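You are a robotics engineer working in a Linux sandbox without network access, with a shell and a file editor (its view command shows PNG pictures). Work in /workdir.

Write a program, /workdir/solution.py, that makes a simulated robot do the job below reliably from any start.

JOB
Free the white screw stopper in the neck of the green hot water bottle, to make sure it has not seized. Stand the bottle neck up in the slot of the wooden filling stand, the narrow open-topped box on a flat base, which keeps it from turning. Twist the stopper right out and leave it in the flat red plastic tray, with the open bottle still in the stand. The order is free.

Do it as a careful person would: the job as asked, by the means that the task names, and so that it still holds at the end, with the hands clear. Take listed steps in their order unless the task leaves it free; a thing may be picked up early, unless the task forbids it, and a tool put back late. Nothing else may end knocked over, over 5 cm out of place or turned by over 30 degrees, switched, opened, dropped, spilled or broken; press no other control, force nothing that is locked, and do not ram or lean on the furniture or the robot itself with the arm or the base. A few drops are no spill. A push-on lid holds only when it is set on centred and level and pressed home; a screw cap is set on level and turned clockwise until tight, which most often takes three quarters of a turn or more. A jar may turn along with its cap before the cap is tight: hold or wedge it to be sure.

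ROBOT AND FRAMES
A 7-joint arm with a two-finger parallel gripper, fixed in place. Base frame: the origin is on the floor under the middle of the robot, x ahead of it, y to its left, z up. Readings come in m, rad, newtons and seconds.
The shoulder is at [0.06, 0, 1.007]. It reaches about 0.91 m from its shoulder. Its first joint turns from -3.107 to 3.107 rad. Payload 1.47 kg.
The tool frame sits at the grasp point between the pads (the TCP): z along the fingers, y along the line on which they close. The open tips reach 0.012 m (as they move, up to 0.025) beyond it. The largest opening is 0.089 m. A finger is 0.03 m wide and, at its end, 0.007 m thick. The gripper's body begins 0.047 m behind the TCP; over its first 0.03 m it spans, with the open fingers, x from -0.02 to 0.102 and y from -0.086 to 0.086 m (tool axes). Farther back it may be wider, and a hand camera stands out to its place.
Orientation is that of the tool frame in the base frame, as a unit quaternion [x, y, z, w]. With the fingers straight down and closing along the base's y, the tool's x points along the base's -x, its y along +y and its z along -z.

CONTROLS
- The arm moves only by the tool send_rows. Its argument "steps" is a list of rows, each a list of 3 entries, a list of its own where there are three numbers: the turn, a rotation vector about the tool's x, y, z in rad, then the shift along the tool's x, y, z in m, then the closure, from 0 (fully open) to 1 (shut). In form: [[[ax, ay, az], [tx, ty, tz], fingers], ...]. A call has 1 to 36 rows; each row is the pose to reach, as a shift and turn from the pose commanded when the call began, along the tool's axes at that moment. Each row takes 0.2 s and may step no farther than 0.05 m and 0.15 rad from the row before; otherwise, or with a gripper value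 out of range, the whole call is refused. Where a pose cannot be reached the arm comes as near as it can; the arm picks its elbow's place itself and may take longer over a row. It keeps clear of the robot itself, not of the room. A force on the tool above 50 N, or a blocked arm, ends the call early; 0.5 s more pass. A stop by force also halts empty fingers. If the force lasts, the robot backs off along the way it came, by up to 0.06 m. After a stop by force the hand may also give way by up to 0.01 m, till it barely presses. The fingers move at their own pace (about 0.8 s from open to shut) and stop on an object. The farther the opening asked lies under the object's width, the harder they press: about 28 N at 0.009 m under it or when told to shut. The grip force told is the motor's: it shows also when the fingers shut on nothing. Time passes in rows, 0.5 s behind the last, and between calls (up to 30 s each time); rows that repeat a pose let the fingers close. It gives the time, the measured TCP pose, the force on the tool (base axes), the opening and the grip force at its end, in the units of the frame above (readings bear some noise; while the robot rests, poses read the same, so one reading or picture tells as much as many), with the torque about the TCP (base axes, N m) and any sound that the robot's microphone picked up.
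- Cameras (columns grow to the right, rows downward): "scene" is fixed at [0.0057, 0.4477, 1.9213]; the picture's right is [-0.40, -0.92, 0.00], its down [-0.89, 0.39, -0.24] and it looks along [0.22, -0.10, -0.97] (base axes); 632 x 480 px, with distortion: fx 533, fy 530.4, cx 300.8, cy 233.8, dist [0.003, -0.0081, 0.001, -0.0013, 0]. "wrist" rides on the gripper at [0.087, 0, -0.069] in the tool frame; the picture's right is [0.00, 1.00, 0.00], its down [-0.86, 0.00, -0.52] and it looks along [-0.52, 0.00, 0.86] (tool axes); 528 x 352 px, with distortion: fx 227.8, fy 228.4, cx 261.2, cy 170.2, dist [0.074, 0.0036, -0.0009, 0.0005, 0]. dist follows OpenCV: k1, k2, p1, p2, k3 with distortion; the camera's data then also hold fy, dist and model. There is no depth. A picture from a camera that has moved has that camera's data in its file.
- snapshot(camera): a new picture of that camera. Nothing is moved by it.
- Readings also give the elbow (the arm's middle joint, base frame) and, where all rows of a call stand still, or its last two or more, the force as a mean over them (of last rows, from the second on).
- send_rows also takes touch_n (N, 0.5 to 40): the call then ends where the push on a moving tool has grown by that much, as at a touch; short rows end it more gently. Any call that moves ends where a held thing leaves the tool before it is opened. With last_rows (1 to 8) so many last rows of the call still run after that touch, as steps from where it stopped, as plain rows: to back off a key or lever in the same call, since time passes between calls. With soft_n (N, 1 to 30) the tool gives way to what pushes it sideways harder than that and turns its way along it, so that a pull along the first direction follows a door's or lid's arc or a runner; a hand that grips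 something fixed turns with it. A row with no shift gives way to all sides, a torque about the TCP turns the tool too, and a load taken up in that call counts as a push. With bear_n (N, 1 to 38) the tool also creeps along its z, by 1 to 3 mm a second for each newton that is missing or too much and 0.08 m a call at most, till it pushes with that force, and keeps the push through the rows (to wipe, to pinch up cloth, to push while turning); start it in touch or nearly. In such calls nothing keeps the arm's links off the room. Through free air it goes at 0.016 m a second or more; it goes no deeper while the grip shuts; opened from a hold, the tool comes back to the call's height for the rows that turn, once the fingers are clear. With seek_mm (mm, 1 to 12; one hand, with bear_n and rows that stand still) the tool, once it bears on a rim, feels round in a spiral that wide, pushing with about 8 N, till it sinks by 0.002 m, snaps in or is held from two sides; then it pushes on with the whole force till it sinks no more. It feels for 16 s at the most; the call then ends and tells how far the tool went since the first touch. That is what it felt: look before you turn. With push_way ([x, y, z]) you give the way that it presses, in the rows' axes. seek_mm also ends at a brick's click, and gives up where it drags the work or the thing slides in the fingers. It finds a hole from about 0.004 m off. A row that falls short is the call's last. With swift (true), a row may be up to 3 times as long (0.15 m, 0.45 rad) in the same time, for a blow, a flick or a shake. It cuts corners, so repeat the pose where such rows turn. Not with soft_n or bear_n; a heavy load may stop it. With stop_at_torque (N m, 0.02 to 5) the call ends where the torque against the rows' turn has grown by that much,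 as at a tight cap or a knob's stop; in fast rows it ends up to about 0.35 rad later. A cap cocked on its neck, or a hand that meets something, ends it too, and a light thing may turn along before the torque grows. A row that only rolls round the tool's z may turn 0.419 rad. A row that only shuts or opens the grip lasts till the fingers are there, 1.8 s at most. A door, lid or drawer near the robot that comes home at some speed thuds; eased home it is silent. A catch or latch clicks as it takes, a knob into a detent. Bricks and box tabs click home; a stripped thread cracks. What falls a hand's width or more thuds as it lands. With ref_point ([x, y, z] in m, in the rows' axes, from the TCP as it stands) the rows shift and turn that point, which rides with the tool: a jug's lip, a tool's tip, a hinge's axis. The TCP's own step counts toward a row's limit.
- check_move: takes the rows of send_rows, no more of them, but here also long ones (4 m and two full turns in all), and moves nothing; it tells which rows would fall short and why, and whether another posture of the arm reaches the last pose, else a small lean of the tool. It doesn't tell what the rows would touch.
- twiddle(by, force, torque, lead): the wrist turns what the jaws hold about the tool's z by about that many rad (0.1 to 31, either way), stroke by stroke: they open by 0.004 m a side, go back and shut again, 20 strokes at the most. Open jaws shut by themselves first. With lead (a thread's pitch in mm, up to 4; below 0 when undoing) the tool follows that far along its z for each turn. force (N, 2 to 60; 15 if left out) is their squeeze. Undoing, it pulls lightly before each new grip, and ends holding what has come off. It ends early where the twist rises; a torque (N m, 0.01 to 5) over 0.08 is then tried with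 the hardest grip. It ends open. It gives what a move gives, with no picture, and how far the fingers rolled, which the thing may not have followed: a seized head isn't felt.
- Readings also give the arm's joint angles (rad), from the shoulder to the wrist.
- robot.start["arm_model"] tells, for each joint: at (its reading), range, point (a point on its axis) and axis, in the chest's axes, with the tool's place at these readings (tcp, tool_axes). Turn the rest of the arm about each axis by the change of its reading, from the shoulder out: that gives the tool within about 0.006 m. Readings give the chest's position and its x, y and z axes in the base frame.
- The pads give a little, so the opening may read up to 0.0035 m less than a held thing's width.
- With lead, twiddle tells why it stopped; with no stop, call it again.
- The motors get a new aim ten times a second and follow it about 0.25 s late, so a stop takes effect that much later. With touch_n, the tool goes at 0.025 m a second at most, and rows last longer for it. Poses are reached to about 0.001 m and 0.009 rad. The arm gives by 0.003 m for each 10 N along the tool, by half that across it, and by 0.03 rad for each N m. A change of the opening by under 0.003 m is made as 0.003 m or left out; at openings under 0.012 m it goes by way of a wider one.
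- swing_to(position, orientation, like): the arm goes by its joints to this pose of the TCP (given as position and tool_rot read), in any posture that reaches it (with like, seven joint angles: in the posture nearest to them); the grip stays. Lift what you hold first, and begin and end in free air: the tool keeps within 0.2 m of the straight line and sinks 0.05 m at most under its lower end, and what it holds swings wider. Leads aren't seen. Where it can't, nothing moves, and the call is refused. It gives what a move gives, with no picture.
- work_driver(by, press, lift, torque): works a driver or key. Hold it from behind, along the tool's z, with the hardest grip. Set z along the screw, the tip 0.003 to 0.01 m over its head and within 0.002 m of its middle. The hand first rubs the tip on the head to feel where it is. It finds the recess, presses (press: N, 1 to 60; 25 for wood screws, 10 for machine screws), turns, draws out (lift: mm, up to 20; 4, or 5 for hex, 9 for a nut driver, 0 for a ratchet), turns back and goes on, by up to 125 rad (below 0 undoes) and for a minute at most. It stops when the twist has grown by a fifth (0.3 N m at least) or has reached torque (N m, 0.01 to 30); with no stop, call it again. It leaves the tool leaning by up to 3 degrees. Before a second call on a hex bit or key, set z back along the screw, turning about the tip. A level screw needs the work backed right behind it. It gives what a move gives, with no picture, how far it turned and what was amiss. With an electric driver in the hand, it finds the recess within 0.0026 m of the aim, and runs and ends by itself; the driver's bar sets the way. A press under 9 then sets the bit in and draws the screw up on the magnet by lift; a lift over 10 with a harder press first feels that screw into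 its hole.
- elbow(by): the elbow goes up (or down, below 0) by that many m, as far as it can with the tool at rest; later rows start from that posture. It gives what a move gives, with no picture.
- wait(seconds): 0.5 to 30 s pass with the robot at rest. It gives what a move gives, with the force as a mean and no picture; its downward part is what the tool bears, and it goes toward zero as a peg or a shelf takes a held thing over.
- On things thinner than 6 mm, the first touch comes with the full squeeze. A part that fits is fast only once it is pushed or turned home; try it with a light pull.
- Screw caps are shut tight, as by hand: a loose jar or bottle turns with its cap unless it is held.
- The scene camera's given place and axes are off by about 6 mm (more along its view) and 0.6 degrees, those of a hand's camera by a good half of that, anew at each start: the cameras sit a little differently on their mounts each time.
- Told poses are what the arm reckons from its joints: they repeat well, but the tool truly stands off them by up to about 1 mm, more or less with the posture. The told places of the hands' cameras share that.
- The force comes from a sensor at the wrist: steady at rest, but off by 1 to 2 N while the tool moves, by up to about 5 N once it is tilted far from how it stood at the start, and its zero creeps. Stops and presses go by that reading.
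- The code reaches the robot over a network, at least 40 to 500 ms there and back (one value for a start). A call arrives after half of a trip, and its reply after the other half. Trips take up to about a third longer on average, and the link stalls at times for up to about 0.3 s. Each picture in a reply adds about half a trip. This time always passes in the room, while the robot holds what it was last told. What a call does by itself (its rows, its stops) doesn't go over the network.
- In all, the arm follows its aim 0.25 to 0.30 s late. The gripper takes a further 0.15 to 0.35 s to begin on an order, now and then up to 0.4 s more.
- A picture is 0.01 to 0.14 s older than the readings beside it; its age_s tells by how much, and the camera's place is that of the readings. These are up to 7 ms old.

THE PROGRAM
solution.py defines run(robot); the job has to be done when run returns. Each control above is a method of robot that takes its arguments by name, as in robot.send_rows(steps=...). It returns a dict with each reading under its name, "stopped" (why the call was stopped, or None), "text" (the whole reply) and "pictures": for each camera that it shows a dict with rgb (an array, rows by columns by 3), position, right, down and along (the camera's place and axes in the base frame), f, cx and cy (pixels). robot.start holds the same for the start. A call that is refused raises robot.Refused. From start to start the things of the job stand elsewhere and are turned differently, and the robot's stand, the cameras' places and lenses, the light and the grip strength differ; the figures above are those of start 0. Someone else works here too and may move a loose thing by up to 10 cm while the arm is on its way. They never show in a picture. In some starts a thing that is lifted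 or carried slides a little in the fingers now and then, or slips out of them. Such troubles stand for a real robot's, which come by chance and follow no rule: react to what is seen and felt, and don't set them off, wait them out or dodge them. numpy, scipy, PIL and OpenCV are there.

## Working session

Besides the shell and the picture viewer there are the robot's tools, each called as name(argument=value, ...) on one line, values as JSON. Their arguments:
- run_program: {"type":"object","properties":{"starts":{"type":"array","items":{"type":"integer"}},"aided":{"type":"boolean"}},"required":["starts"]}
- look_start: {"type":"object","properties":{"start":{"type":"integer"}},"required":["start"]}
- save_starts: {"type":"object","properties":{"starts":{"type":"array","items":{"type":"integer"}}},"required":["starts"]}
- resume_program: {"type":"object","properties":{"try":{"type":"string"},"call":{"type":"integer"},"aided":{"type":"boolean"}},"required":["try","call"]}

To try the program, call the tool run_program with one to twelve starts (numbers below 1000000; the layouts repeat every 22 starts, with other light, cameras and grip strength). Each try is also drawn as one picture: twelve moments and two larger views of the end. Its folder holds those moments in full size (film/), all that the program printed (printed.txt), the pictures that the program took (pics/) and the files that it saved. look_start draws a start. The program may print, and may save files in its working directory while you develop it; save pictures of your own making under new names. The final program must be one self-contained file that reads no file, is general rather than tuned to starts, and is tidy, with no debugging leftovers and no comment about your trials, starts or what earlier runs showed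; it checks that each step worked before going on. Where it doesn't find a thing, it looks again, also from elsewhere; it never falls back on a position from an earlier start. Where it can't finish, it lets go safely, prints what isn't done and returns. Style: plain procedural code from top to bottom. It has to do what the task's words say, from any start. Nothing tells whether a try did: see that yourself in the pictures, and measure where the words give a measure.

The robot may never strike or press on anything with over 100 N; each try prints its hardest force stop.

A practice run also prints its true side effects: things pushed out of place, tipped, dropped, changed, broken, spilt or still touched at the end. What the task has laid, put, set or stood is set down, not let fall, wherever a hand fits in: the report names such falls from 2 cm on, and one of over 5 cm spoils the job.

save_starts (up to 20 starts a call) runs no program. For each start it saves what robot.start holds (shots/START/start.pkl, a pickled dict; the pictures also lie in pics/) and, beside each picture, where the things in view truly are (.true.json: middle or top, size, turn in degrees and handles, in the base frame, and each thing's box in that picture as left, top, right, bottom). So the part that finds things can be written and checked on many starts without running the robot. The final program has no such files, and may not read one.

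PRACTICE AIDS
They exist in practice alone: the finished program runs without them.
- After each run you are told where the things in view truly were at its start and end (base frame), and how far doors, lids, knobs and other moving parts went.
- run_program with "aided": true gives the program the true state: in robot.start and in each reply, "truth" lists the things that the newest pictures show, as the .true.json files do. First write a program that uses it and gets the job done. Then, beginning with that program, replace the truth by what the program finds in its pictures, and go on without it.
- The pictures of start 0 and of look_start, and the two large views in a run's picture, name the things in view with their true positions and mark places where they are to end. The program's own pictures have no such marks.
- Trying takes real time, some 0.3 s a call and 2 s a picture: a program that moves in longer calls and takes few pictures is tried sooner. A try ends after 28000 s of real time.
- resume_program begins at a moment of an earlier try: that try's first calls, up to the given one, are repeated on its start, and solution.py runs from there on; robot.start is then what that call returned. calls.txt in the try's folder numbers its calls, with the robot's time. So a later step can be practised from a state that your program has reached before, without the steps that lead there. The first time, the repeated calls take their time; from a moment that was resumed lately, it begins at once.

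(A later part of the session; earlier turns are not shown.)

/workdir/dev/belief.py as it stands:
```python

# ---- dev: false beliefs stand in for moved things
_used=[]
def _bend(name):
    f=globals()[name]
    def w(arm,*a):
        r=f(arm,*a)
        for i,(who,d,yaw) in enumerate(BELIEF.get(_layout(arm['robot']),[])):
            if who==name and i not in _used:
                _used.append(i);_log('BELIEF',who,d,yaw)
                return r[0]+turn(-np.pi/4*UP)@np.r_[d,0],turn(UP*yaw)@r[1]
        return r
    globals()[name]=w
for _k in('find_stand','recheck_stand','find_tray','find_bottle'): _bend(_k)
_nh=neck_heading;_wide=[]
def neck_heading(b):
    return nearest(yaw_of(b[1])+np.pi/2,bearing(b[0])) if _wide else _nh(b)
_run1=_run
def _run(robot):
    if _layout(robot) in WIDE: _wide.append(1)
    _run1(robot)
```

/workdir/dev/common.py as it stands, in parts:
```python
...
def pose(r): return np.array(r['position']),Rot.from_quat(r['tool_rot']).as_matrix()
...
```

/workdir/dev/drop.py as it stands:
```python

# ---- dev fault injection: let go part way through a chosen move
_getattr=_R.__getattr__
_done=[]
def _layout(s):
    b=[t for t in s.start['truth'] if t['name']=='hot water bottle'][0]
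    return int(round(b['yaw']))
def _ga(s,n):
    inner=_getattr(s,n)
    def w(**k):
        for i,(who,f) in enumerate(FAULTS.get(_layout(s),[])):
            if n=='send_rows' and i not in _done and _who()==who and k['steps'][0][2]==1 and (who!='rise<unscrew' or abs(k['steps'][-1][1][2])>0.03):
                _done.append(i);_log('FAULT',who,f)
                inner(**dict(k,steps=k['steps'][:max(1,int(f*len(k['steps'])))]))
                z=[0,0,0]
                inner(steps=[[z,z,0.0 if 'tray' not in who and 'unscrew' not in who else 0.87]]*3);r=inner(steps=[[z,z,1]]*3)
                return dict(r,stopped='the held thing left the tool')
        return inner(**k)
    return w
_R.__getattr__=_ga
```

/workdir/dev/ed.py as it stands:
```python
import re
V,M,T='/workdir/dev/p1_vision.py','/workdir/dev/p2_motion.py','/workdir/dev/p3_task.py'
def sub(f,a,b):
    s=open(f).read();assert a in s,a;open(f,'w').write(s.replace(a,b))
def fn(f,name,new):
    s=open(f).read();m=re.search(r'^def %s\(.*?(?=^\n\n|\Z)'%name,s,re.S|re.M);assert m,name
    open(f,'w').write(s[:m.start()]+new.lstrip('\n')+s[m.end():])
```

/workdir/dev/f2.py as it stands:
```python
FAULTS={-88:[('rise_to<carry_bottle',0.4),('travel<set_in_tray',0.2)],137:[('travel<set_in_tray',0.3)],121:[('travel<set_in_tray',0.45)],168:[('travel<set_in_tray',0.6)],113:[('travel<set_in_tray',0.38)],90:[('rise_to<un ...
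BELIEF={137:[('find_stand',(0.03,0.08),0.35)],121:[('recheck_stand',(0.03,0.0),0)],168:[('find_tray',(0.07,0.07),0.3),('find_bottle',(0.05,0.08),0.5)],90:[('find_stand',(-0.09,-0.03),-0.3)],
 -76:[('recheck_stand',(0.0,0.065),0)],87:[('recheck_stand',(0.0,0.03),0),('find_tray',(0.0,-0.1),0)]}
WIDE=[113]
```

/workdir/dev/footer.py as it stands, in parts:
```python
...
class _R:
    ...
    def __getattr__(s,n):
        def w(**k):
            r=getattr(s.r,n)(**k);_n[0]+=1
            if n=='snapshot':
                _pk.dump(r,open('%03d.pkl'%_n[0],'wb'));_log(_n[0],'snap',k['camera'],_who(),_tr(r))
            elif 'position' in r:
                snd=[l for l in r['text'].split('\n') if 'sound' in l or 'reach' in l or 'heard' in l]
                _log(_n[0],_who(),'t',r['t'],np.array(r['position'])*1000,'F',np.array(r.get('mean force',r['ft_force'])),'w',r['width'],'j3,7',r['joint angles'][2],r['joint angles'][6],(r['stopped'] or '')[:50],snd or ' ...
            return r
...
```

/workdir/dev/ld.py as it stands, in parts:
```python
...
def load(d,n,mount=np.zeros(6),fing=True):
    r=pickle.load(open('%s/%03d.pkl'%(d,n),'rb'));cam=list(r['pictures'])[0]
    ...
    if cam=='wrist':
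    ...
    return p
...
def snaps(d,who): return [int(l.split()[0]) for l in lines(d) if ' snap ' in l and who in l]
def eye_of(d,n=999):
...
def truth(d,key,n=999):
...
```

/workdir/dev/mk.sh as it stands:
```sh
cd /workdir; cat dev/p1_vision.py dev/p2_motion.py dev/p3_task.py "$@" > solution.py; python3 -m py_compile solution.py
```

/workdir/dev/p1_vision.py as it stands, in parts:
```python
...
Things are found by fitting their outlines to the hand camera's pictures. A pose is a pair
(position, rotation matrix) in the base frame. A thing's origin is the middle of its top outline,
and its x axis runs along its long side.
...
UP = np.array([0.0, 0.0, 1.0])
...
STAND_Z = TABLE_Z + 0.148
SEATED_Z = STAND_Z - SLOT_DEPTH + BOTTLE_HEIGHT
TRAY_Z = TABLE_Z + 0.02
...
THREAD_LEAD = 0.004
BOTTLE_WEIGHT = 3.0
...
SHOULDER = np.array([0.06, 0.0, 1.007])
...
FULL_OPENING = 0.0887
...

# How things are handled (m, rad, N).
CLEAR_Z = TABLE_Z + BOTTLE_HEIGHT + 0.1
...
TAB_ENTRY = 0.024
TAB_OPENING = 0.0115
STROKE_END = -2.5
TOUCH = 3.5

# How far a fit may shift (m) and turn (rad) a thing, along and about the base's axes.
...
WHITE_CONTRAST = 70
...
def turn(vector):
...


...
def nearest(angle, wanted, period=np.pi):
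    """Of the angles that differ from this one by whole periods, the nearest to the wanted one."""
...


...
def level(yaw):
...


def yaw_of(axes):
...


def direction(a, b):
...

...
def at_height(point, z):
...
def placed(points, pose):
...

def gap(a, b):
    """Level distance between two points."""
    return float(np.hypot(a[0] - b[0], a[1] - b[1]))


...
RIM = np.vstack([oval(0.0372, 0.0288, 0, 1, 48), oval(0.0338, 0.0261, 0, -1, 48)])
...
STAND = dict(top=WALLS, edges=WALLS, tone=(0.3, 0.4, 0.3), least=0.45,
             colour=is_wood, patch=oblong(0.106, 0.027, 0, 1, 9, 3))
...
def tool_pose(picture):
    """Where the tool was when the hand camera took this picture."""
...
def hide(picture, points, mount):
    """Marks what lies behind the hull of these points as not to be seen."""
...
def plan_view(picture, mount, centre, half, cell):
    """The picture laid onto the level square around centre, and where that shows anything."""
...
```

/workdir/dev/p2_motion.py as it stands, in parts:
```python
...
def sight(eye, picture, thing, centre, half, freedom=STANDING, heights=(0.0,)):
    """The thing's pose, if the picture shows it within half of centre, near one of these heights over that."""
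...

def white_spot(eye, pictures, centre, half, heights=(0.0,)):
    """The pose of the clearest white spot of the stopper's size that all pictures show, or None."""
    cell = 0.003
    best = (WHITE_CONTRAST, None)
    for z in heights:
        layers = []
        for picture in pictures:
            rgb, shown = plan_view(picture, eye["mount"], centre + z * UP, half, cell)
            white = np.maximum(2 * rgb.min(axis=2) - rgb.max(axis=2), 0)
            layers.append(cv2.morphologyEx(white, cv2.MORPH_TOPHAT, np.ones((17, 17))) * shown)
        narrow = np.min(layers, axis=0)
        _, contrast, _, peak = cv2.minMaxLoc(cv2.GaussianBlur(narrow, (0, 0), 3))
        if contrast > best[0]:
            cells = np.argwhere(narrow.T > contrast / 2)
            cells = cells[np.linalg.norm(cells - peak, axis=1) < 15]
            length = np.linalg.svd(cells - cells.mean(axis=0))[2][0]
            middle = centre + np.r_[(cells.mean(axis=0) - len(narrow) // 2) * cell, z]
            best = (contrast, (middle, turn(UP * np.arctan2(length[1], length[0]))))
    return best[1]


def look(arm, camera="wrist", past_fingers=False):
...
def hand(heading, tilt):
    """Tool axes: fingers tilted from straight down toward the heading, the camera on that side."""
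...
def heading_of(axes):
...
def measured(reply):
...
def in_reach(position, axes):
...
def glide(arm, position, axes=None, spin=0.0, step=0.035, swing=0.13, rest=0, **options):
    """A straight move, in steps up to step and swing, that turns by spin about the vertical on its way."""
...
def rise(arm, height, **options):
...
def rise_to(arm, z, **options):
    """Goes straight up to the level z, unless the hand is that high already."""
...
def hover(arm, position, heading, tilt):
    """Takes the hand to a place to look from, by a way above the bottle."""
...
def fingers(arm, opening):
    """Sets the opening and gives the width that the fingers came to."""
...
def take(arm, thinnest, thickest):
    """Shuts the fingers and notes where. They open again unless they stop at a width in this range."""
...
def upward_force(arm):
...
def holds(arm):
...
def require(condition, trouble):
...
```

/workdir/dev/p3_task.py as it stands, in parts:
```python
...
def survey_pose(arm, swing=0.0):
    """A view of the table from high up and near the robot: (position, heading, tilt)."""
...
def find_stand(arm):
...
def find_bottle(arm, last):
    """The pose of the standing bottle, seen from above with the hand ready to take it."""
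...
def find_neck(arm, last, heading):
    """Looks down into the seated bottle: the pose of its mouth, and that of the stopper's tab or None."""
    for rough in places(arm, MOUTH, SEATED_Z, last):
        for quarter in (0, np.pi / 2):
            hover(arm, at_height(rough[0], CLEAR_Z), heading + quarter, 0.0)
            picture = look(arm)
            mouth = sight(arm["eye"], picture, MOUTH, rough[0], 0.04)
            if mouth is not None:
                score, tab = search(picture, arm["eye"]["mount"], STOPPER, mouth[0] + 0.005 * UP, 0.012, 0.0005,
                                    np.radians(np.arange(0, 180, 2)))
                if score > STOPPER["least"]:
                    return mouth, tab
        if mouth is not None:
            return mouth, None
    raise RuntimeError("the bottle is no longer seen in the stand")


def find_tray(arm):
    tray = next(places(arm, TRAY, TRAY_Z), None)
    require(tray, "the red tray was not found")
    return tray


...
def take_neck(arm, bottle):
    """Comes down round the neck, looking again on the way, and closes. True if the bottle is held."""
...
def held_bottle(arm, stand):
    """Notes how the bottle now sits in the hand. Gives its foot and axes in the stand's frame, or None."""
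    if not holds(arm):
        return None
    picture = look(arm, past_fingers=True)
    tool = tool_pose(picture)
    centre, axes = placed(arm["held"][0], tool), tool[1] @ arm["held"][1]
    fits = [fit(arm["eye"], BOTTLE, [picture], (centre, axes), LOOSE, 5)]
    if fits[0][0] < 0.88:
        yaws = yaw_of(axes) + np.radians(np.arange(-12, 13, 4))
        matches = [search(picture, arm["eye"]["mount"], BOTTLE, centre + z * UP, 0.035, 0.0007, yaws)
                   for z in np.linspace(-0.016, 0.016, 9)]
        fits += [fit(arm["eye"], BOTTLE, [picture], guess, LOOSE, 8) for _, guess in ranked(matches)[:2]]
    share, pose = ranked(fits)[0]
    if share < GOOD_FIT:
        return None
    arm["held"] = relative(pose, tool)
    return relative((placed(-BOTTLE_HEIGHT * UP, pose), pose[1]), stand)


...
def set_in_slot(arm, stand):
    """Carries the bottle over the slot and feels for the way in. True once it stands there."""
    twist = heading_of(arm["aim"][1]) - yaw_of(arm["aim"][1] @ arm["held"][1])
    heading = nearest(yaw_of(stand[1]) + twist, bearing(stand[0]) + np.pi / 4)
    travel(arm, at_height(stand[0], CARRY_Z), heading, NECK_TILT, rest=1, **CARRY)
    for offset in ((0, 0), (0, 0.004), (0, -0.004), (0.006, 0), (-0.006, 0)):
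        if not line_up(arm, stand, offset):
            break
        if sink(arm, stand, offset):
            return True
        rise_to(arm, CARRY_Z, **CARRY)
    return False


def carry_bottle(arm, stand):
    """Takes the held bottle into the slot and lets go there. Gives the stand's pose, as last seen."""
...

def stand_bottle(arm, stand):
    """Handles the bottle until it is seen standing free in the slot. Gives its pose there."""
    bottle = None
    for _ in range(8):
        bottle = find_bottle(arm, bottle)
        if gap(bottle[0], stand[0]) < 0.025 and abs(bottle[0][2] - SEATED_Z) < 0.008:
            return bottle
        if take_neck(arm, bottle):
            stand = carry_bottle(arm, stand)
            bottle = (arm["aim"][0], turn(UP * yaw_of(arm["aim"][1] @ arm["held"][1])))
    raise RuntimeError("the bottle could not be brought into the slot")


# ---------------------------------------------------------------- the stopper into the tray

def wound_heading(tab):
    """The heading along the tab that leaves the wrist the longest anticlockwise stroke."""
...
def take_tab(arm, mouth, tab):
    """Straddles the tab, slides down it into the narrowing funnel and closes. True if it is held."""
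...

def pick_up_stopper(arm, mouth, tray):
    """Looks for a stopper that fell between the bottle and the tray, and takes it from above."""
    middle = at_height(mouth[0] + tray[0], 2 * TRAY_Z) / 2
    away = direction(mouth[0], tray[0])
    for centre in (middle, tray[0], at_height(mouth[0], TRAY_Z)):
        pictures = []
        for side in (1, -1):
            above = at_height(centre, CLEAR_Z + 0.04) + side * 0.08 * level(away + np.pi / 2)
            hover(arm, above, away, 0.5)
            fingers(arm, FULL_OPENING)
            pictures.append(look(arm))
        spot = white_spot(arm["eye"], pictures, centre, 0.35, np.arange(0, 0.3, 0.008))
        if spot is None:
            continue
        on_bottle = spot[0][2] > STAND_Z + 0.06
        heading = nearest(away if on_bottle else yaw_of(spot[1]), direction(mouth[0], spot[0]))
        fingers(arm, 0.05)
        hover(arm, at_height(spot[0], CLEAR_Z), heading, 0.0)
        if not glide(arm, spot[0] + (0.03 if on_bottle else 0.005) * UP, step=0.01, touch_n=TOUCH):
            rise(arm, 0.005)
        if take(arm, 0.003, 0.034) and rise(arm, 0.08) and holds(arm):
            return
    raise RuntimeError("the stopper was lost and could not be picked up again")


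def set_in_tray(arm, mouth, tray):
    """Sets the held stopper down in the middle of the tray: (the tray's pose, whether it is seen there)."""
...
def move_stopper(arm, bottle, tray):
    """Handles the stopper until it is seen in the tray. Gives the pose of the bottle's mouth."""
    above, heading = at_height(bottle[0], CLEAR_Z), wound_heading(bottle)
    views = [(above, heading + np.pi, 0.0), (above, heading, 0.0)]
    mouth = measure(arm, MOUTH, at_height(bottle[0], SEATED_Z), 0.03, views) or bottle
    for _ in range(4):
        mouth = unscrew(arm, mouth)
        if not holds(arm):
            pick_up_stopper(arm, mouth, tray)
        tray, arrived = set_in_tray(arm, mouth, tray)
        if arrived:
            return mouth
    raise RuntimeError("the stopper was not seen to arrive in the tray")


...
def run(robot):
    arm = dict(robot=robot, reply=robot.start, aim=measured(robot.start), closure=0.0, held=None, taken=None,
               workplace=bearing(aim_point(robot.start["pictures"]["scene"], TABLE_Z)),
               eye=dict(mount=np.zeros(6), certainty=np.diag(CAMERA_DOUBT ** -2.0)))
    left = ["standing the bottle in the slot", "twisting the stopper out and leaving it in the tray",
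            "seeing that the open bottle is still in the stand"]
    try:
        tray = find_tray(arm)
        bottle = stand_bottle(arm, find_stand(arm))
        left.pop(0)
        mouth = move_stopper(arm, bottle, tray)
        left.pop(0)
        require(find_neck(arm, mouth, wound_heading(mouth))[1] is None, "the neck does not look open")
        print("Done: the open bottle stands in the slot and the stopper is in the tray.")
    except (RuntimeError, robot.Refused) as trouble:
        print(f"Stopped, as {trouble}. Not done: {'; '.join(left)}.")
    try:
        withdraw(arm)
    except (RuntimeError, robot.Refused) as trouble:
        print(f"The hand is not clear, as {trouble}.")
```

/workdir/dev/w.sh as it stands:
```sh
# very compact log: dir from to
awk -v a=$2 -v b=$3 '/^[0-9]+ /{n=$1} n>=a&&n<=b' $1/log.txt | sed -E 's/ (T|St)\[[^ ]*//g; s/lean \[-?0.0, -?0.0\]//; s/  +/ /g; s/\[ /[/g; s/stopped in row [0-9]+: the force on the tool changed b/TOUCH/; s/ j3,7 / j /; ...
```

View /tmp/m.png

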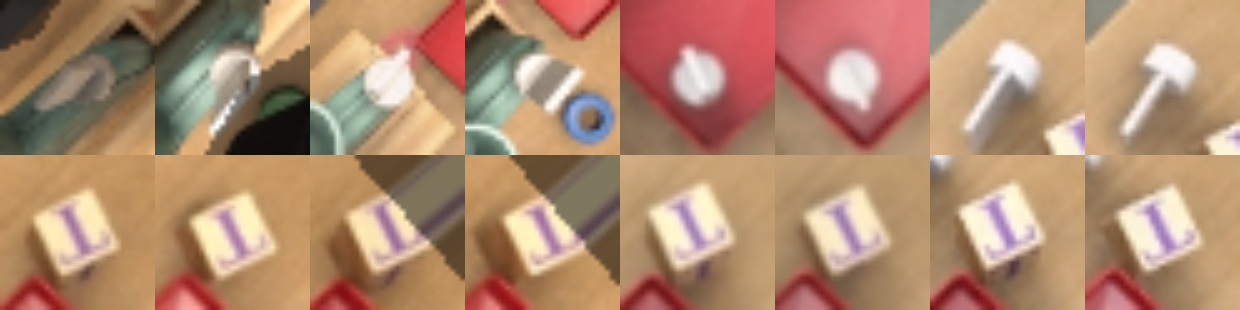

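```bash
cd /workdir && python3 - <<'E'
import sys;sys.path.insert(0,'dev')
from ed import *
fn(M,'white_spot','''
def whiteness(eye, picture, centre, half, cell, unseen):
    """A plan of how far narrow things are whiter than what is round them; hidden places get unseen."""
    rgb, shown = plan_view(picture, eye["mount"], centre, half, cell)
    white = np.maximum(2 * rgb.min(axis=2) - rgb.max(axis=2), 0)
    return np.where(shown, cv2.morphologyEx(white, cv2.MORPH_TOPHAT, np.ones((17, 17))), np.float32(unseen))


def white_spot(eye, pictures, centre, half, heights=(0.0,), earlier=None):
    """The pose of the clearest stopper-sized white spot that all pictures show, but not the earlier one."""
    cell = 0.003
    best = (WHITE_CONTRAST, None)
    for z in heights:
        white = np.min([whiteness(eye, picture, centre + z * UP, half, cell, 0) for picture in pictures], axis=0)
        if earlier is not None:
            known = cv2.dilate(whiteness(eye, earlier, centre + z * UP, half, cell, 255), np.ones((5, 5)))
            white[known > 0.6 * white] = 0
        _, contrast, _, peak = cv2.minMaxLoc(cv2.GaussianBlur(white, (0, 0), 3))
        if contrast > best[0]:
            cells = np.argwhere(white.T > contrast / 2)
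            cells = cells[np.linalg.norm(cells - peak, axis=1) < 15]
            length = np.linalg.svd(cells - cells.mean(axis=0))[2][0]
            middle = centre + np.r_[(cells.mean(axis=0) - len(white) // 2) * cell, z]
            best = (contrast, (middle, turn(UP * np.arctan2(length[1], length[0]))))
    return best[1]
''')
sub(T,'''def find_tray(arm):''','''def empty_stand(arm, last, bottle):
    """The stand's pose, if the hand camera sees its open slot past the bottle, near where it was last."""
    picture = look(arm)
    hide(picture, placed(1.05 * RIM[:, :3], bottle), arm["eye"]["mount"])
    return sight(arm["eye"], picture, STAND, last[0], 0.12)


def find_tray(arm):''')
sub(T,'''        picture = look(arm)
        hide(picture, placed(placed(1.05 * RIM[:, :3], arm["held"]), tool_pose(picture)), arm["eye"]["mount"])
        seen = sight(arm["eye"], picture, STAND, stand[0], 0.12)
''','''        seen = empty_stand(arm, stand, absolute(arm["held"], arm["aim"]))
''')
sub(V,'''def gap(a, b):''','''def absolute(pose, frame):
    return placed(pose[0], frame), frame[1] @ pose[1]


def gap(a, b):''')
sub(T,'''centre, axes = placed(arm["held"][0], tool), tool[1] @ arm["held"][1]''','''centre, axes = absolute(arm["held"], tool)''')
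fn(T,'stand_bottle','''
def stand_bottle(arm, stand):
    """Handles the bottle until it is seen standing free in the slot. Gives its pose there."""
    bottle = None
    for _ in range(8):
        bottle = find_bottle(arm, bottle)
        if abs(bottle[0][2] - SEATED_Z) < 0.008:
            # On the base beside the box the bottle stands just as high, but leaves the slot in sight.
            stand = empty_stand(arm, stand, bottle) or stand
            if gap(bottle[0], stand[0]) < 0.025:
                return bottle
        if take_neck(arm, bottle):
            stand = carry_bottle(arm, stand)
            bottle = (arm["aim"][0], turn(UP * yaw_of(arm["aim"][1] @ arm["held"][1])))
    raise RuntimeError("the bottle could not be brought into the slot")
''')
fn(T,'unscrew','''
def twist(arm):
    """One anticlockwise stroke of the wrist, rising with the thread. False if it stalls."""
    stroke = arm["reply"]["joint angles"][6] - STROKE_END
    return rise(arm, THREAD_LEAD * stroke / (2 * np.pi), spin=stroke, swing=0.145, stop_at_torque=TWIST_LIMIT)


def lifts_free(arm, unloaded):
    """Tries a small lift, which takes up the bottle's weight as long as the thread holds."""
    rise(arm, 0.006, step=0.004)
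    if upward_force(arm) > unloaded - BOTTLE_WEIGHT / 2:
        return True
    rise(arm, -0.006, step=0.004, touch_n=2 * TOUCH)
    return False


def unscrew(arm, mouth):
    """Turns the stopper, stroke by stroke, until it lifts out. Gives the pose of the bottle's mouth.

    The hand then holds the stopper, unless that was no longer in the neck.
    """
    heading, stalls = wound_heading(mouth), 0
    for _ in range(10):
        fingers(arm, TAB_ENTRY)
        mouth, tab = find_neck(arm, mouth, heading)
        if tab is None:
            return mouth
        unloaded = upward_force(arm)
        if take_tab(arm, mouth, tab):
            if not arm["unscrewed"] and not twist(arm):
                stalls += 1
            arm["unscrewed"] = lifts_free(arm, unloaded)
            if arm["unscrewed"] and rise_to(arm, CLEAR_Z, step=0.015) and holds(arm):
                return mouth
            fingers(arm, TAB_OPENING)
        heading = wound_heading(arm["aim"])
        rise_to(arm, CLEAR_Z, step=0.02)
        require(stalls < 3, "the stopper does not turn")
    raise RuntimeError("the stopper did not come out")
''')
sub(V,'''STROKE_END = -2.5
''','''STROKE_END = -2.5
TWIST_LIMIT = 0.8
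''')
sub(V,'# How things are handled (m, rad, N).','# How things are handled (m, rad, N, N m).')
sub(T,'''    twist = heading_of(arm["aim"][1]) - yaw_of(arm["aim"][1] @ arm["held"][1])
    heading = nearest(yaw_of(stand[1]) + twist,''','''    skew = heading_of(arm["aim"][1]) - yaw_of(arm["aim"][1] @ arm["held"][1])
    heading = nearest(yaw_of(stand[1]) + skew,''')
fn(T,'pick_up_stopper','''
def pick_up_stopper(arm, mouth, tray):
    """Looks for a fallen stopper, a white spot that the table didn't have before, and takes it from above."""
    away = direction(mouth[0], tray[0])
    for centre in ((mouth[0] + tray[0]) / 2, mouth[0], tray[0]):
        pictures = []
        for side in (1, -1):
            hover(arm, at_height(centre, CLEAR_Z + 0.04) + side * 0.08 * level(away + np.pi / 2), away, 0.5)
            fingers(arm, FULL_OPENING)
            pictures.append(look(arm))
        heights = np.arange(0, 0.3, 0.008)
        spot = white_spot(arm["eye"], pictures, at_height(centre, TRAY_Z), 0.35, heights, arm["table"])
        if spot is None or gap(spot[0], SHOULDER) < 0.25:
            continue
        on_bottle = spot[0][2] > STAND_Z + 0.06
        heading = nearest(away if on_bottle else yaw_of(spot[1]), direction(mouth[0], spot[0]))
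        if not in_reach(spot[0], hand(heading, 0.0)):
            continue
        fingers(arm, 0.05)
        hover(arm, at_height(spot[0], CLEAR_Z), heading, 0.0)
        if not glide(arm, spot[0] + (0.03 if on_bottle else 0.005) * UP, step=0.01, touch_n=TOUCH):
            rise(arm, 0.005)
        if take(arm, 0.003, 0.034) and rise(arm, 0.08) and holds(arm):
            return
    raise RuntimeError("the stopper was lost and could not be picked up again")
''')
sub(T,'''    arm = dict(robot=robot, reply=robot.start, aim=measured(robot.start), closure=0.0, held=None, taken=None,
               workplace''','''    arm = dict(robot=robot, reply=robot.start, aim=measured(robot.start), closure=0.0,
               held=None, taken=None, table=None, unscrewed=False,
               workplace''')
sub(T,'''        tray = find_tray(arm)
        bottle = stand_bottle(arm, find_stand(arm))
''','''        tray = find_tray(arm)
        stand = find_stand(arm)
        hover(arm, *survey_pose(arm))
        arm["table"] = look(arm)
        bottle = stand_bottle(arm, stand)
''')
E
sh dev/w.sh runs/017_start49 1 14 150; sh dev/w.sh runs/016_start44 1 12 150; cat dev/sm.py
```

```text
1 snap scene places<find_tray B[172,465,878]y90t0 S[172,465,1011]y90t0 sTRA0.87 fit TRAY 1 0.97 [610 175 740 ] yaw 135 ;
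2 snap scene places<find_stand B[172,465,878]y90t0 S[172,465,1011]y90t0 sSTA0.89 fit STAND 1 1.00 [405 329 868 ] yaw 135 ;
3 hover<measure [434 302 1135] w 0.0887 j -0.059 1.614 B[172,465,878]y90t0 S[172,465,1011]y90t0
4 snap wrist measure<find_stand B[172,465,878]y90t0 S[172,465,1011]y90t0 sSTA0.77 sSTA0.76 sSTA0.62 fit STAND 1 0.98 [403 335 864] yaw 135 ; fit STAND
5 hover<measure [434 302 1136 ] w 0.0887 j -0.065 -1.983 B[172,465,878]y90t0 S[172,465,1011]y90t0
6 snap wrist measure<find_stand B[172,465,878]y90t0 S[172,465,1011]y90t0 sSTA0.82 sSTA0.80 sSTA0.71 fit STAND 1 0.99 [398 329 865] yaw 135 ; fit STAND
BELIEF find_stand (-0.09, -0.03) -0.3
7 snap scene places<find_bottle B[172,465,878]y90t0 S[172,465,1011]y90t0 sBOT0.59 fit BOTTLE 1 0.98 [175 462 1036 ] yaw 90.5 ;
8 hover<find_bottle [176 431 1135] w 0.0887 j 0.009 -0.634 B[172,465,878]y90t0 S[172,465,1011]y90t0
9 snap wrist find_bottle<stand_bottle B[172,465,878]y90t0 S[172,465,1011]y90t0 sBOT0.86 sBOT0.57 sBOT0.31 fit BOTTLE 1 0.99 [170 463 1035] yaw 90.6 ; 
10 travel<take_neck [170 461 1076] w 0.0887 j 0.01 -0.709 B[172,465,878]y90t0 S[172,465,1011]y90t0
11 snap wrist take_neck<stand_bottle B[172,465,878]y90t0 S[172,465,1011]y90t0 sBOT0.73 fit BOTTLE 1 0.89 [170 463 1035] yaw 90.8 ;
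12 travel<take_neck [170 461 1001] w 0.0887 j -0.133 -0.956 B[172,465,878]y90t0 S[172,465,1011]y90t0
13 snap wrist take_neck<stand_bottle B[172,465,878]y90t0 S[172,465,1011]y90t0 sBOT0.63 fit BOTTLE 1 0.95 [170 463 1035] yaw 91.0 ;
14 travel<take_neck [170 461 1001] w 0.0887 j -0.143 -0.97 B[172,465,878]y90t0 S[172,465,1011]y90t0


1 snap scene places<find_tray B[82,564,878]y-88t0 S[82,564,1011]y-88t0 sTRA0.80 fit TRAY 1 1.00 [569 217 740 ] yaw 134 ;
2 snap scene places<find_stand B[82,564,878]y-88t0 S[82,564,1011]y-88t0 sSTA0.80 fit STAND 1 0.95 [362 374 868 ] yaw 134 ;
3 hover<measure [391 346 1135] w 0.0889 j 0.208 1.752 B[82,564,878]y-88t0 S[82,564,1011]y-88t0
4 snap wrist measure<find_stand B[82,564,878]y-88t0 S[82,564,1011]y-88t0 sSTA0.84 sSTA0.71 sSTA0.74 fit STAND 1 1.00 [365 362 869] yaw 135 ; fit STAND
5 hover<measure [390 345 1135] w 0.0889 j 0.119 -1.901 B[82,564,878]y-88t0 S[82,564,1011]y-88t0
6 snap wrist measure<find_stand B[82,564,878]y-88t0 S[82,564,1011]y-88t0 sSTA0.85 sSTA0.75 sSTA0.81 fit STAND 1 0.99 [367 371 871] yaw 135 ; fit STAND
7 snap scene places<find_bottle B[82,564,878]y-88t0 S[82,564,1011]y-88t0 sBOT0.54 fit BOTTLE 1 0.86 [74.8 573 1036 ] yaw 90.6 ;
8 hover<find_bottle [74.7 543 1136] w 0.0889 j 0.033 -0.115 B[82,564,878]y-88t0 S[82,564,1011]y-88t0
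9 snap wrist find_bottle<stand_bottle B[82,564,878]y-88t0 S[82,564,1011]y-88t0 sBOT0.81 sBOT0.53 sBOT0.30 fit BOTTLE 1 0.91 [80.7 563 1034] yaw 92.1 ;
10 travel<take_neck [81.9 561 1075] w 0.0889 j -0.01 -0.244 B[82,564,878]y-88t0 S[82,564,1011]y-88t0
11 snap wrist take_neck<stand_bottle B[82,564,878]y-88t0 S[82,564,1011]y-88t0 sBOT0.70 fit BOTTLE 1 0.88 [81. 563 1035 ] yaw 92.4 ;
12 travel<take_neck [81.8 561 1000] w 0.0889 j -0.091 -0.534 B[82,564,878]y-88t0 S[82,564,1011]y-88t0

import sys,re,glob,numpy as np
# per-run summary: least scores/shares by thing, in-hand slide, moved things
for d in sys.argv[1:]:
    L=open(d+'/log.txt').read().split('\n')
    sc={};sh={};B0=None;moved=0;rel=[];relS=[];pos=None;w=0;T=[];St=[]
    for l in L:
        m=re.match(r'\s+search (\w+) ([\d.]+)',l)
        if m and m[1]!='STOPPER': sc.setdefault(m[1],[]).append(float(m[2]))
        m=re.match(r'\s+fit (\w+) \d ([\d.]+)',l)
        if m: sh.setdefault(m[1],[]).append(float(m[2]))
        for key,lst in(('T',T),('St',St)):
            m=re.search(r' %s\[(-?\d+),(-?\d+),(-?\d+)\]'%key,l)
            if m: lst.append([int(x) for x in m.groups()])
        m=re.search(r' t [\d.]+ \[([^\]]+)\].* w ([\d.]+)',l)
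        if m: pos=np.array(m[1].split(),float);w=float(m[2])
        m=re.search(r' B\[(-?\d+),(-?\d+),(-?\d+)\]',l)
        if m:
            b=np.array(m.groups(),float)
            if B0 is None: B0=b
            if b[2]<880: moved=max(moved,np.linalg.norm(b-B0))
        m=re.search(r' S\[(-?\d+),(-?\d+),(-?\d+)\]',l)
        if m and pos is not None:
            s=np.array(m.groups(),float)
            if 0.04<w<0.08: rel.append([np.hypot(*(s-pos)[:2]),(s-pos)[2]])
            if 0.003<w<0.01: relS.append([np.hypot(*(s-pos)[:2]),(s-pos)[2]])
    pt=lambda a: np.ptp(a,axis=0).round().astype(int).tolist() if len(a) else '-'
    print(d.split('_')[-1],'score',{k[:2]:min(v) for k,v in sc.items()},'share',{k[:3]:min(v) for k,v in sh.items()},'Bmoved %.0f'%moved,'T',pt(T)[:2],'St',pt(St)[:2],'slideB',pt(rel),'slideS',pt(relS))
```

```bash
cd /workdir && python3 - <<'E'
import sys;sys.path.insert(0,'dev')
from ed import *
sub(T,'''        stand = find_stand(arm)
        hover(arm, *survey_pose(arm))
        arm["table"] = look(arm)
        bottle = stand_bottle(arm, stand)
''','''        bottle = stand_bottle(arm, find_stand(arm))
''')
sub(T,'table=None, ','')
sub(T,'heights, arm["table"])','heights, table)')
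sub(T,'def pick_up_stopper(arm, mouth, tray):','def pick_up_stopper(arm, mouth, tray, table):')
sub(T,'''"""Looks for a fallen stopper, a white spot that the table didn't have before, and takes it from above."""''','''"""Looks for a fallen stopper, a white spot that the picture of the table lacks, and takes it from above."""''')
sub(T,'            pick_up_stopper(arm, mouth, tray)','            pick_up_stopper(arm, mouth, tray, table)')
sub(T,'''    above, heading = at_height(bottle[0], CLEAR_Z), wound_heading(bottle)
''','''    hover(arm, *survey_pose(arm))
    table = look(arm)
    above, heading = at_height(bottle[0], CLEAR_Z), wound_heading(bottle)
''')
E
sed -i "s/'rise<unscrew'/'rise<twist'/" dev/drop.py
sed -i "s/,'w',r\['width'\],/,'w',r['width'],'tq',r['wrist_torque'][2],/" dev/footer.py
sh dev/mk.sh dev/footer.py dev/drop.py dev/belief.py dev/f2.py
```

```text
(no output)
```

run_program(starts=[45,46,48,49,50], aided=true)

```text
start 45: the program ran to its end; ended at 200 s after 97 calls; force stops 0; side effects: hottie/cap was dropped, not set down; hot water bottle stopper was let fall 9 cm into its place; picture: runs/018_start45/film.png
truly, at the start (base frame, m): hot water bottle middle [0.158, 0.587, 0.878], turned 137.0 degrees; filling stand slot top [0.403, 0.403, 0.738], turned -45.0 degrees; hot water bottle stopper middle [0.158, 0.587, 1.011], turned 137.0 degrees; finished plaques tray middle [0.609, 0.247, 0.73], turned -45.0 degrees
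truly, at the end (base frame, m): hot water bottle middle [0.406, 0.406, 0.896], turned 136.0 degrees; hot water bottle stopper middle [0.464, 0.359, 1.017], turned 129.0 degrees; finished plaques tray middle [0.609, 0.247, 0.73], turned -45.0 degrees
truly, parts that move: pop-up box lid turns from 0 (shut) to 100 (open) degrees: 0.2 at the start, 0.2 to 0.2 on the way, 0.2 at the end; pop-up box crank turns from 0 (shut) to 360 (open) degrees: 0.5 at the start, 0.5 to 0.5 on the way, 0.5 at the end
Stopped, as the stopper was lost and could not be picked up again. Not done: twisting the stopper out and leaving it in the tray; seeing that the open bottle is still in the stand.

start 46: the program ran to its end; ended at 437 s after 197 calls; force stops 0; side effects: none; picture: runs/018_start46/film.png
truly, at the start (base frame, m): hot water bottle middle [0.16, 0.62, 0.878], turned 121.0 degrees; filling stand slot top [0.368, 0.439, 0.738], turned -45.0 degrees; hot water bottle stopper middle [0.16, 0.62, 1.011], turned 121.0 degrees; finished plaques tray middle [0.573, 0.282, 0.73], turned -45.0 degrees
truly, at the end (base frame, m): hot water bottle middle [0.371, 0.436, 0.896], turned 138.0 degrees; hot water bottle stopper middle [0.578, 0.283, 0.753], turned 45.0 degrees; finished plaques tray middle [0.576, 0.284, 0.73], turned -45.0 degrees
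truly, parts that move: pop-up box lid turns from 0 (shut) to 100 (open) degrees: 0.2 at the start, 0.2 to 0.2 on the way, 0.2 at the end; pop-up box crank turns from 0 (shut) to 360 (open) degrees: 0.5 at the start, 0.5 to 0.5 on the way, 0.5 at the end
Stopped, as the stopper was not seen to arrive in the tray. Not done: twisting the stopper out and leaving it in the tray; seeing that the open bottle is still in the stand.

start 48: the program ran to its end; ended at 164 s after 92 calls; force stops 0; side effects: hottie/cap on the floor; hottie/cap was dropped, not set down; picture: runs/018_start48/film.png
truly, at the start (base frame, m): hot water bottle middle [0.084, 0.606, 0.878], turned 113.0 degrees; hot water bottle stopper middle [0.084, 0.606, 1.011], turned 113.0 degrees; finished plaques tray middle [0.503, 0.282, 0.73], turned -45.0 degrees
truly, at the end (base frame, m): hot water bottle middle [0.295, 0.436, 0.896], turned 137.0 degrees; finished plaques tray middle [0.503, 0.282, 0.73], turned -45.0 degrees
truly, parts that move: pop-up box lid turns from 0 (shut) to 100 (open) degrees: 0.2 at the start, 0.2 to 0.2 on the way, 0.2 at the end
Stopped, as the stopper was lost and could not be picked up again. Not done: twisting the stopper out and leaving it in the tray; seeing that the open bottle is still in the stand.

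start 49: the program ran to its end; ended at 195 s after 97 calls; force stops 0; side effects: none; picture: runs/018_start49/film.png
truly, at the start (base frame, m): hot water bottle middle [0.172, 0.465, 0.878], turned 90.0 degrees; filling stand slot top [0.403, 0.333, 0.738], turned -45.0 degrees; hot water bottle stopper middle [0.172, 0.465, 1.011], turned 90.0 degrees; finished plaques tray middle [0.609, 0.176, 0.73], turned -45.0 degrees
truly, at the end (base frame, m): hot water bottle middle [0.4, 0.329, 0.896], turned 136.0 degrees; hot water bottle stopper middle [0.609, 0.175, 0.753], turned 144.0 degrees; finished plaques tray middle [0.609, 0.176, 0.73], turned -45.0 degrees
truly, parts that move: counting frame blue bead slides from 0 (shut) to 172 (open) mm: 0 at the start, 0 to 0 on the way, 0 at the end; counting frame green bead slides from 0 (shut) to 172 (open) mm: 0 at the start, 0 to 0 on the way, 0 at the end; pop-up box lid turns from 0 (shut) to 100 (open) degrees: 0.2 at the start, 0.2 to 0.2 on the way, 0.2 at the end
Done: the open bottle stands in the slot and the stopper is in the tray.

start 50: the program ran to its end; ended at 207 s after 104 calls; force stops 0; side effects: none; picture: runs/018_start50/film.png
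truly, at the start (base frame, m): hot water bottle middle [0.05, 0.605, 0.878], turned -76.0 degrees; filling stand slot top [0.297, 0.438, 0.738], turned -45.0 degrees; hot water bottle stopper middle [0.05, 0.605, 1.011], turned -76.0 degrees; finished plaques tray middle [0.503, 0.282, 0.73], turned -45.0 degrees
truly, at the end (base frame, m): hot water bottle middle [0.295, 0.44, 0.896], turned -42.0 degrees; hot water bottle stopper middle [0.501, 0.284, 0.753], turned 143.0 degrees; finished plaques tray middle [0.503, 0.282, 0.73], turned -45.0 degrees
truly, parts that move: pop-up box lid turns from 0 (shut) to 100 (open) degrees: 0.2 at the start, 0.2 to 0.2 on the way, 0.2 at the end; pop-up box crank turns from 0 (shut) to 360 (open) degrees: 0.5 at the start, 0.5 to 0.5 on the way, 0.5 at the end
Done: the open bottle stands in the slot and the stopper is in the tray.
```

```bash
cd /workdir && sh dev/w.sh runs/018_start46 98 200 170 | sed -E 's/ B\[[^ ]*//; s/ j [-0-9.]+ [-0-9.]+//' | grep -E "FAULT|snap|take|rise<set|pick_up_stopper<" | head -50; grep -h "rise<twist" runs/018_*/log.txt | cut -c1-140
```

```text
98 fingers<take_tab [370 436 1074] w 0.012 tq 0.0 S[371,436,1032]y18t0
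99 take_tab<unscrew [371 437 1053] w 0.012 tq 0.0 S[371,436,1032]y18t0
100 fingers<take [371 436 1053] w 0.0061 tq 0.0 S[371,437,1032]y18t0
FAULT travel<set_in_tray 0.45
108 snap wrist set_in_tray<move_stopper S[538,274,753]y89t0 sTRA0.80 fit TRAY 1 1.00 [572 285 740 ] yaw 135 ;
112 snap wrist find_neck<unscrew S[538,274,753]y89t0 sMOU0.59 fit MOUTH 1 0.82 [371 437 1054 ] yaw 138 ; sSTO0.14
114 snap wrist find_neck<unscrew S[538,274,753]y89t0 sMOU0.72 fit MOUTH 1 1.00 [371 437 1054 ] yaw 137 ; sSTO0.08
117 snap wrist pick_up_stopper<move_stopper S[538,274,753]y89t0
120 snap wrist pick_up_stopper<move_stopper S[538,274,753]y89t0 spot (array([537, 275, 740 ]), 8);
123 pick_up_stopper<move_stopper [538 273 793] w 0.05 tq -0.01 S[538,274,753]y89t0
124 pick_up_stopper<move_stopper [538 274 762] w 0.05 tq 0.0 TOUCHy S[538,274,753]y89t0
126 fingers<take [538 274 767] w 0.0283 tq 0.0 S[538,274,753]y89t0
130 snap wrist set_in_tray<move_stopper S[567,284,1105]y49t0 sTRA0.78 fit TRAY 1 1.00 [575 284 740 ] yaw 135 ;
132 snap wrist set_in_tray<move_stopper S[576,284,902]y53t0 sTRA0.62 fit TRAY 1 0.82 [574 284 740 ] yaw 135 ;
134 rise<set_in_tray [575 284 771 ] w 0.0279 tq 0.0 TOUCH S[576,284,753]y53t0
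137 snap wrist set_in_tray<move_stopper S[575,284,753]y53t0 sTRA0.81 fit TRAY 1 1.00 [574 284 739] yaw 135 ; spot None;
141 snap wrist find_neck<unscrew S[575,284,753]y53t0 sMOU0.61 fit MOUTH 1 0.82 [371 437 1054 ] yaw 138 ; sSTO0.13
143 snap wrist find_neck<unscrew S[575,284,753]y53t0 sMOU0.74 fit MOUTH 1 1.00 [371 437 1053] yaw 137 ; sSTO0.08
146 snap wrist pick_up_stopper<move_stopper S[575,284,753]y53t0
149 snap wrist pick_up_stopper<move_stopper S[575,284,753]y53t0 spot (array([575, 286, 740 ]), -28);
152 pick_up_stopper<move_stopper [575 286 793] w 0.05 tq 0.0 S[575,284,753]y53t0
153 pick_up_stopper<move_stopper [576 286 746] w 0.05 tq 0.0 TOUCHy S[575,284,753]y53t0
155 fingers<take [576 286 751] w 0.03 tq 0.0 S[577,286,753]y53t0
159 snap wrist set_in_tray<move_stopper S[575,284,1114]y44t0 sTRA0.78 fit TRAY 1 1.00 [575 284 740 ] yaw 135 ;
161 snap wrist set_in_tray<move_stopper S[575,284,915]y44t0 sTRA0.83 fit TRAY 1 0.90 [574 284 740 ] yaw 135 ;
163 rise<set_in_tray [575 284 758] w 0.0293 tq 0.0 TOUCH S[576,284,753]y44t0
166 snap wrist set_in_tray<move_stopper S[576,285,753]y44t0 sTRA0.78 fit TRAY 1 1.00 [575 285 739] yaw 134 ; spot None;
170 snap wrist find_neck<unscrew S[576,285,753]y44t0 sMOU0.61 fit MOUTH 1 0.83 [371 437 1053] yaw 138 ; sSTO0.13
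172 snap wrist find_neck<unscrew S[576,285,753]y44t0 sMOU0.74 fit MOUTH 1 1.00 [371 438 1054 ] yaw 137 ; sSTO0.07
175 snap wrist pick_up_stopper<move_stopper S[576,285,753]y44t0
178 snap wrist pick_up_stopper<move_stopper S[576,285,753]y44t0 spot (array([576, 286, 740 ]), -39);
181 pick_up_stopper<move_stopper [576 286 793] w 0.0503 tq 0.0 S[576,285,753]y44t0
182 pick_up_stopper<move_stopper [576 287 746] w 0.0507 tq 0.01 TOUCHy S[576,285,753]y44t0
184 fingers<take [576 287 752] w 0.0304 tq 0.0 S[578,286,753]y44t0
188 snap wrist set_in_tray<move_stopper S[576,284,1116]y45t0 sTRA0.77 fit TRAY 1 1.00 [576 284 740 ] yaw 135 ;
190 snap wrist set_in_tray<move_stopper S[577,283,916]y45t0 sTRA0.82 fit TRAY 1 0.89 [576 284 739] yaw 134 ;
192 rise<set_in_tray [576 284 756] w 0.0296 tq 0.01 TOUCH S[578,283,753]y45t0
195 snap wrist set_in_tray<move_stopper S[578,283,753]y45t0 sTRA0.77 fit TRAY 1 1.00 [576 285 739] yaw 134 ; spot None;
51 rise<twist t 116.2 [ 404.6  405.3 1055.8] F [-0.5 -1.2  1.2] w 0.0061 tq 0.02 j3,7 0.351 -2.459   B[404,404,896]y138t0 S[405,405,1032]y13
66 rise<twist t 147.3 [ 405.4  405.3 1054.7] F [-0.4 -0.1 -0.1] w 0.0061 tq 0.0 j3,7 0.286 -2.482   B[406,406,896]y136t0 S[407,406,1034]y-16
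86 rise<twist t 162.6 [ 370.3  439.4 1055.6] F [-0.1 -0.8  0.5] w 0.0061 tq 0.02 j3,7 0.36 -2.438   B[369,438,896]y138t0 S[369,439,1032]y18t
101 rise<twist t 196.6 [ 371.8  437.5 1055.1] F [-0.2 -0.5  0.1] w 0.0061 tq 0.0 j3,7 0.319 -2.48   B[372,437,896]y138t0 S[372,437,1033]y-16
45 rise<twist t 86.8 [ 295.1  435.5 1056.1] F [-1.5  1.8  3.2] w 0.006 tq -0.02 j3,7 0.152 -2.498   B[296,436,896]y137t0 S[296,436,1032]y25t
60 rise<twist t 115.8 [ 296.4  435.2 1054.7] F [-0.4  1.  -0.4] w 0.006 tq 0.0 j3,7 0.237 -2.505   B[295,435,896]y137t0 S[296,435,1034]y-155
49 rise<twist t 104.0 [ 401.4  331.6 1055.3] F [ 0.8 -0.1  0. ] w 0.0061 tq 0.0 j3,7 0.086 -2.492   B[402,331,896]y138t0 S[402,331,1032]y7t0
64 rise<twist t 134.3 [ 400.1  330.8 1055.4] F [ 0.4 -1.  -0.1] w 0.0061 tq 0.01 j3,7 0.131 -2.489   B[400,330,896]y136t0 S[399,330,1034]y-1
71 rise<twist t 137.0 [ 295.  440. 1056.] F [ 1.3 -0.6  0.1] w 0.0061 tq -0.04 j3,7 0.175 -2.491   B[295,439,896]y-42t0 S[294,439,1032]y-155
86 rise<twist t 168.0 [ 294.2  440.  1055. ] F [ 0.  -0.7  0.1] w 0.0061 tq -0.02 j3,7 0.255 -2.498   B[295,440,896]y-42t0 S[295,440,1033]y2
```

```bash
cd /workdir && cat > /tmp/t4.py <<'E'
import sys;sys.path.insert(0,'/workdir/dev')
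from ld import *
ims=[];out=[]
for d in sorted(glob.glob('runs/01[0-8]_*')):
    ns=snaps(d,'tray')
    if not ns: continue
    n=ns[-1];S=truth(d,'S',n);Tr=truth(d,'T',n)
    if S is None or abs(S[0][2]-0.753)>0.003: continue
    eye=eye_of(d);p=load(d,n,eye['mount'])
    if p['position'][2]>1.05: continue
    c=at_height(Tr[0],TRAY_Z)
    w=whiteness(eye,p,c,0.07,0.003,0);k=cv2.GaussianBlur(w,(0,0),3).max()
    rgb,sh=plan_view(p,eye['mount'],c,0.07,0.003)
    im=cv2.resize((rgb*(0.5+0.5*sh[...,None]))[...,::-1],None,fx=3,fy=3).astype(np.uint8)
    cv2.putText(im,'%s %d'%(d[-2:],k),(3,15),0,0.5,(0,255,255),1);ims.append(im)
while len(ims)%8: ims.append(ims[0]*0)
cv2.imwrite('/tmp/m.png',np.vstack([np.hstack(ims[i:i+8]) for i in range(0,len(ims),8)]))
E
sh dev/mk.sh; python3 /tmp/t4.py
```

```text
Traceback (most recent call last):
  File "/tmp/t4.py", line 5, in <module>
    ns=snaps(d,'tray')
  File "/workdir/dev/ld.py", line 19, in snaps
    def snaps(d,who): return [int(l.split()[0]) for l in lines(d) if ' snap ' in l and who in l]
                                                         ~~~~~^^^
  File "/workdir/dev/ld.py", line 12, in lines
    def lines(d): return open(d+'/log.txt').read().split('\n')
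                         ~~~~^^^^^^^^^^^^^^
FileNotFoundError: [Errno 2] No such file or directory: 'runs/011_start3/log.txt'
```

View /tmp/m.png

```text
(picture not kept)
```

```bash
cd /workdir && sed -i "s#for d in sorted(glob.glob('runs/01\[0-8\]_\*')):#for d in sorted(f[:-8] for f in glob.glob('runs/01[0-8]_*/log.txt')):#" /tmp/t4.py && python3 /tmp/t4.py
```

```text
(no output)
```

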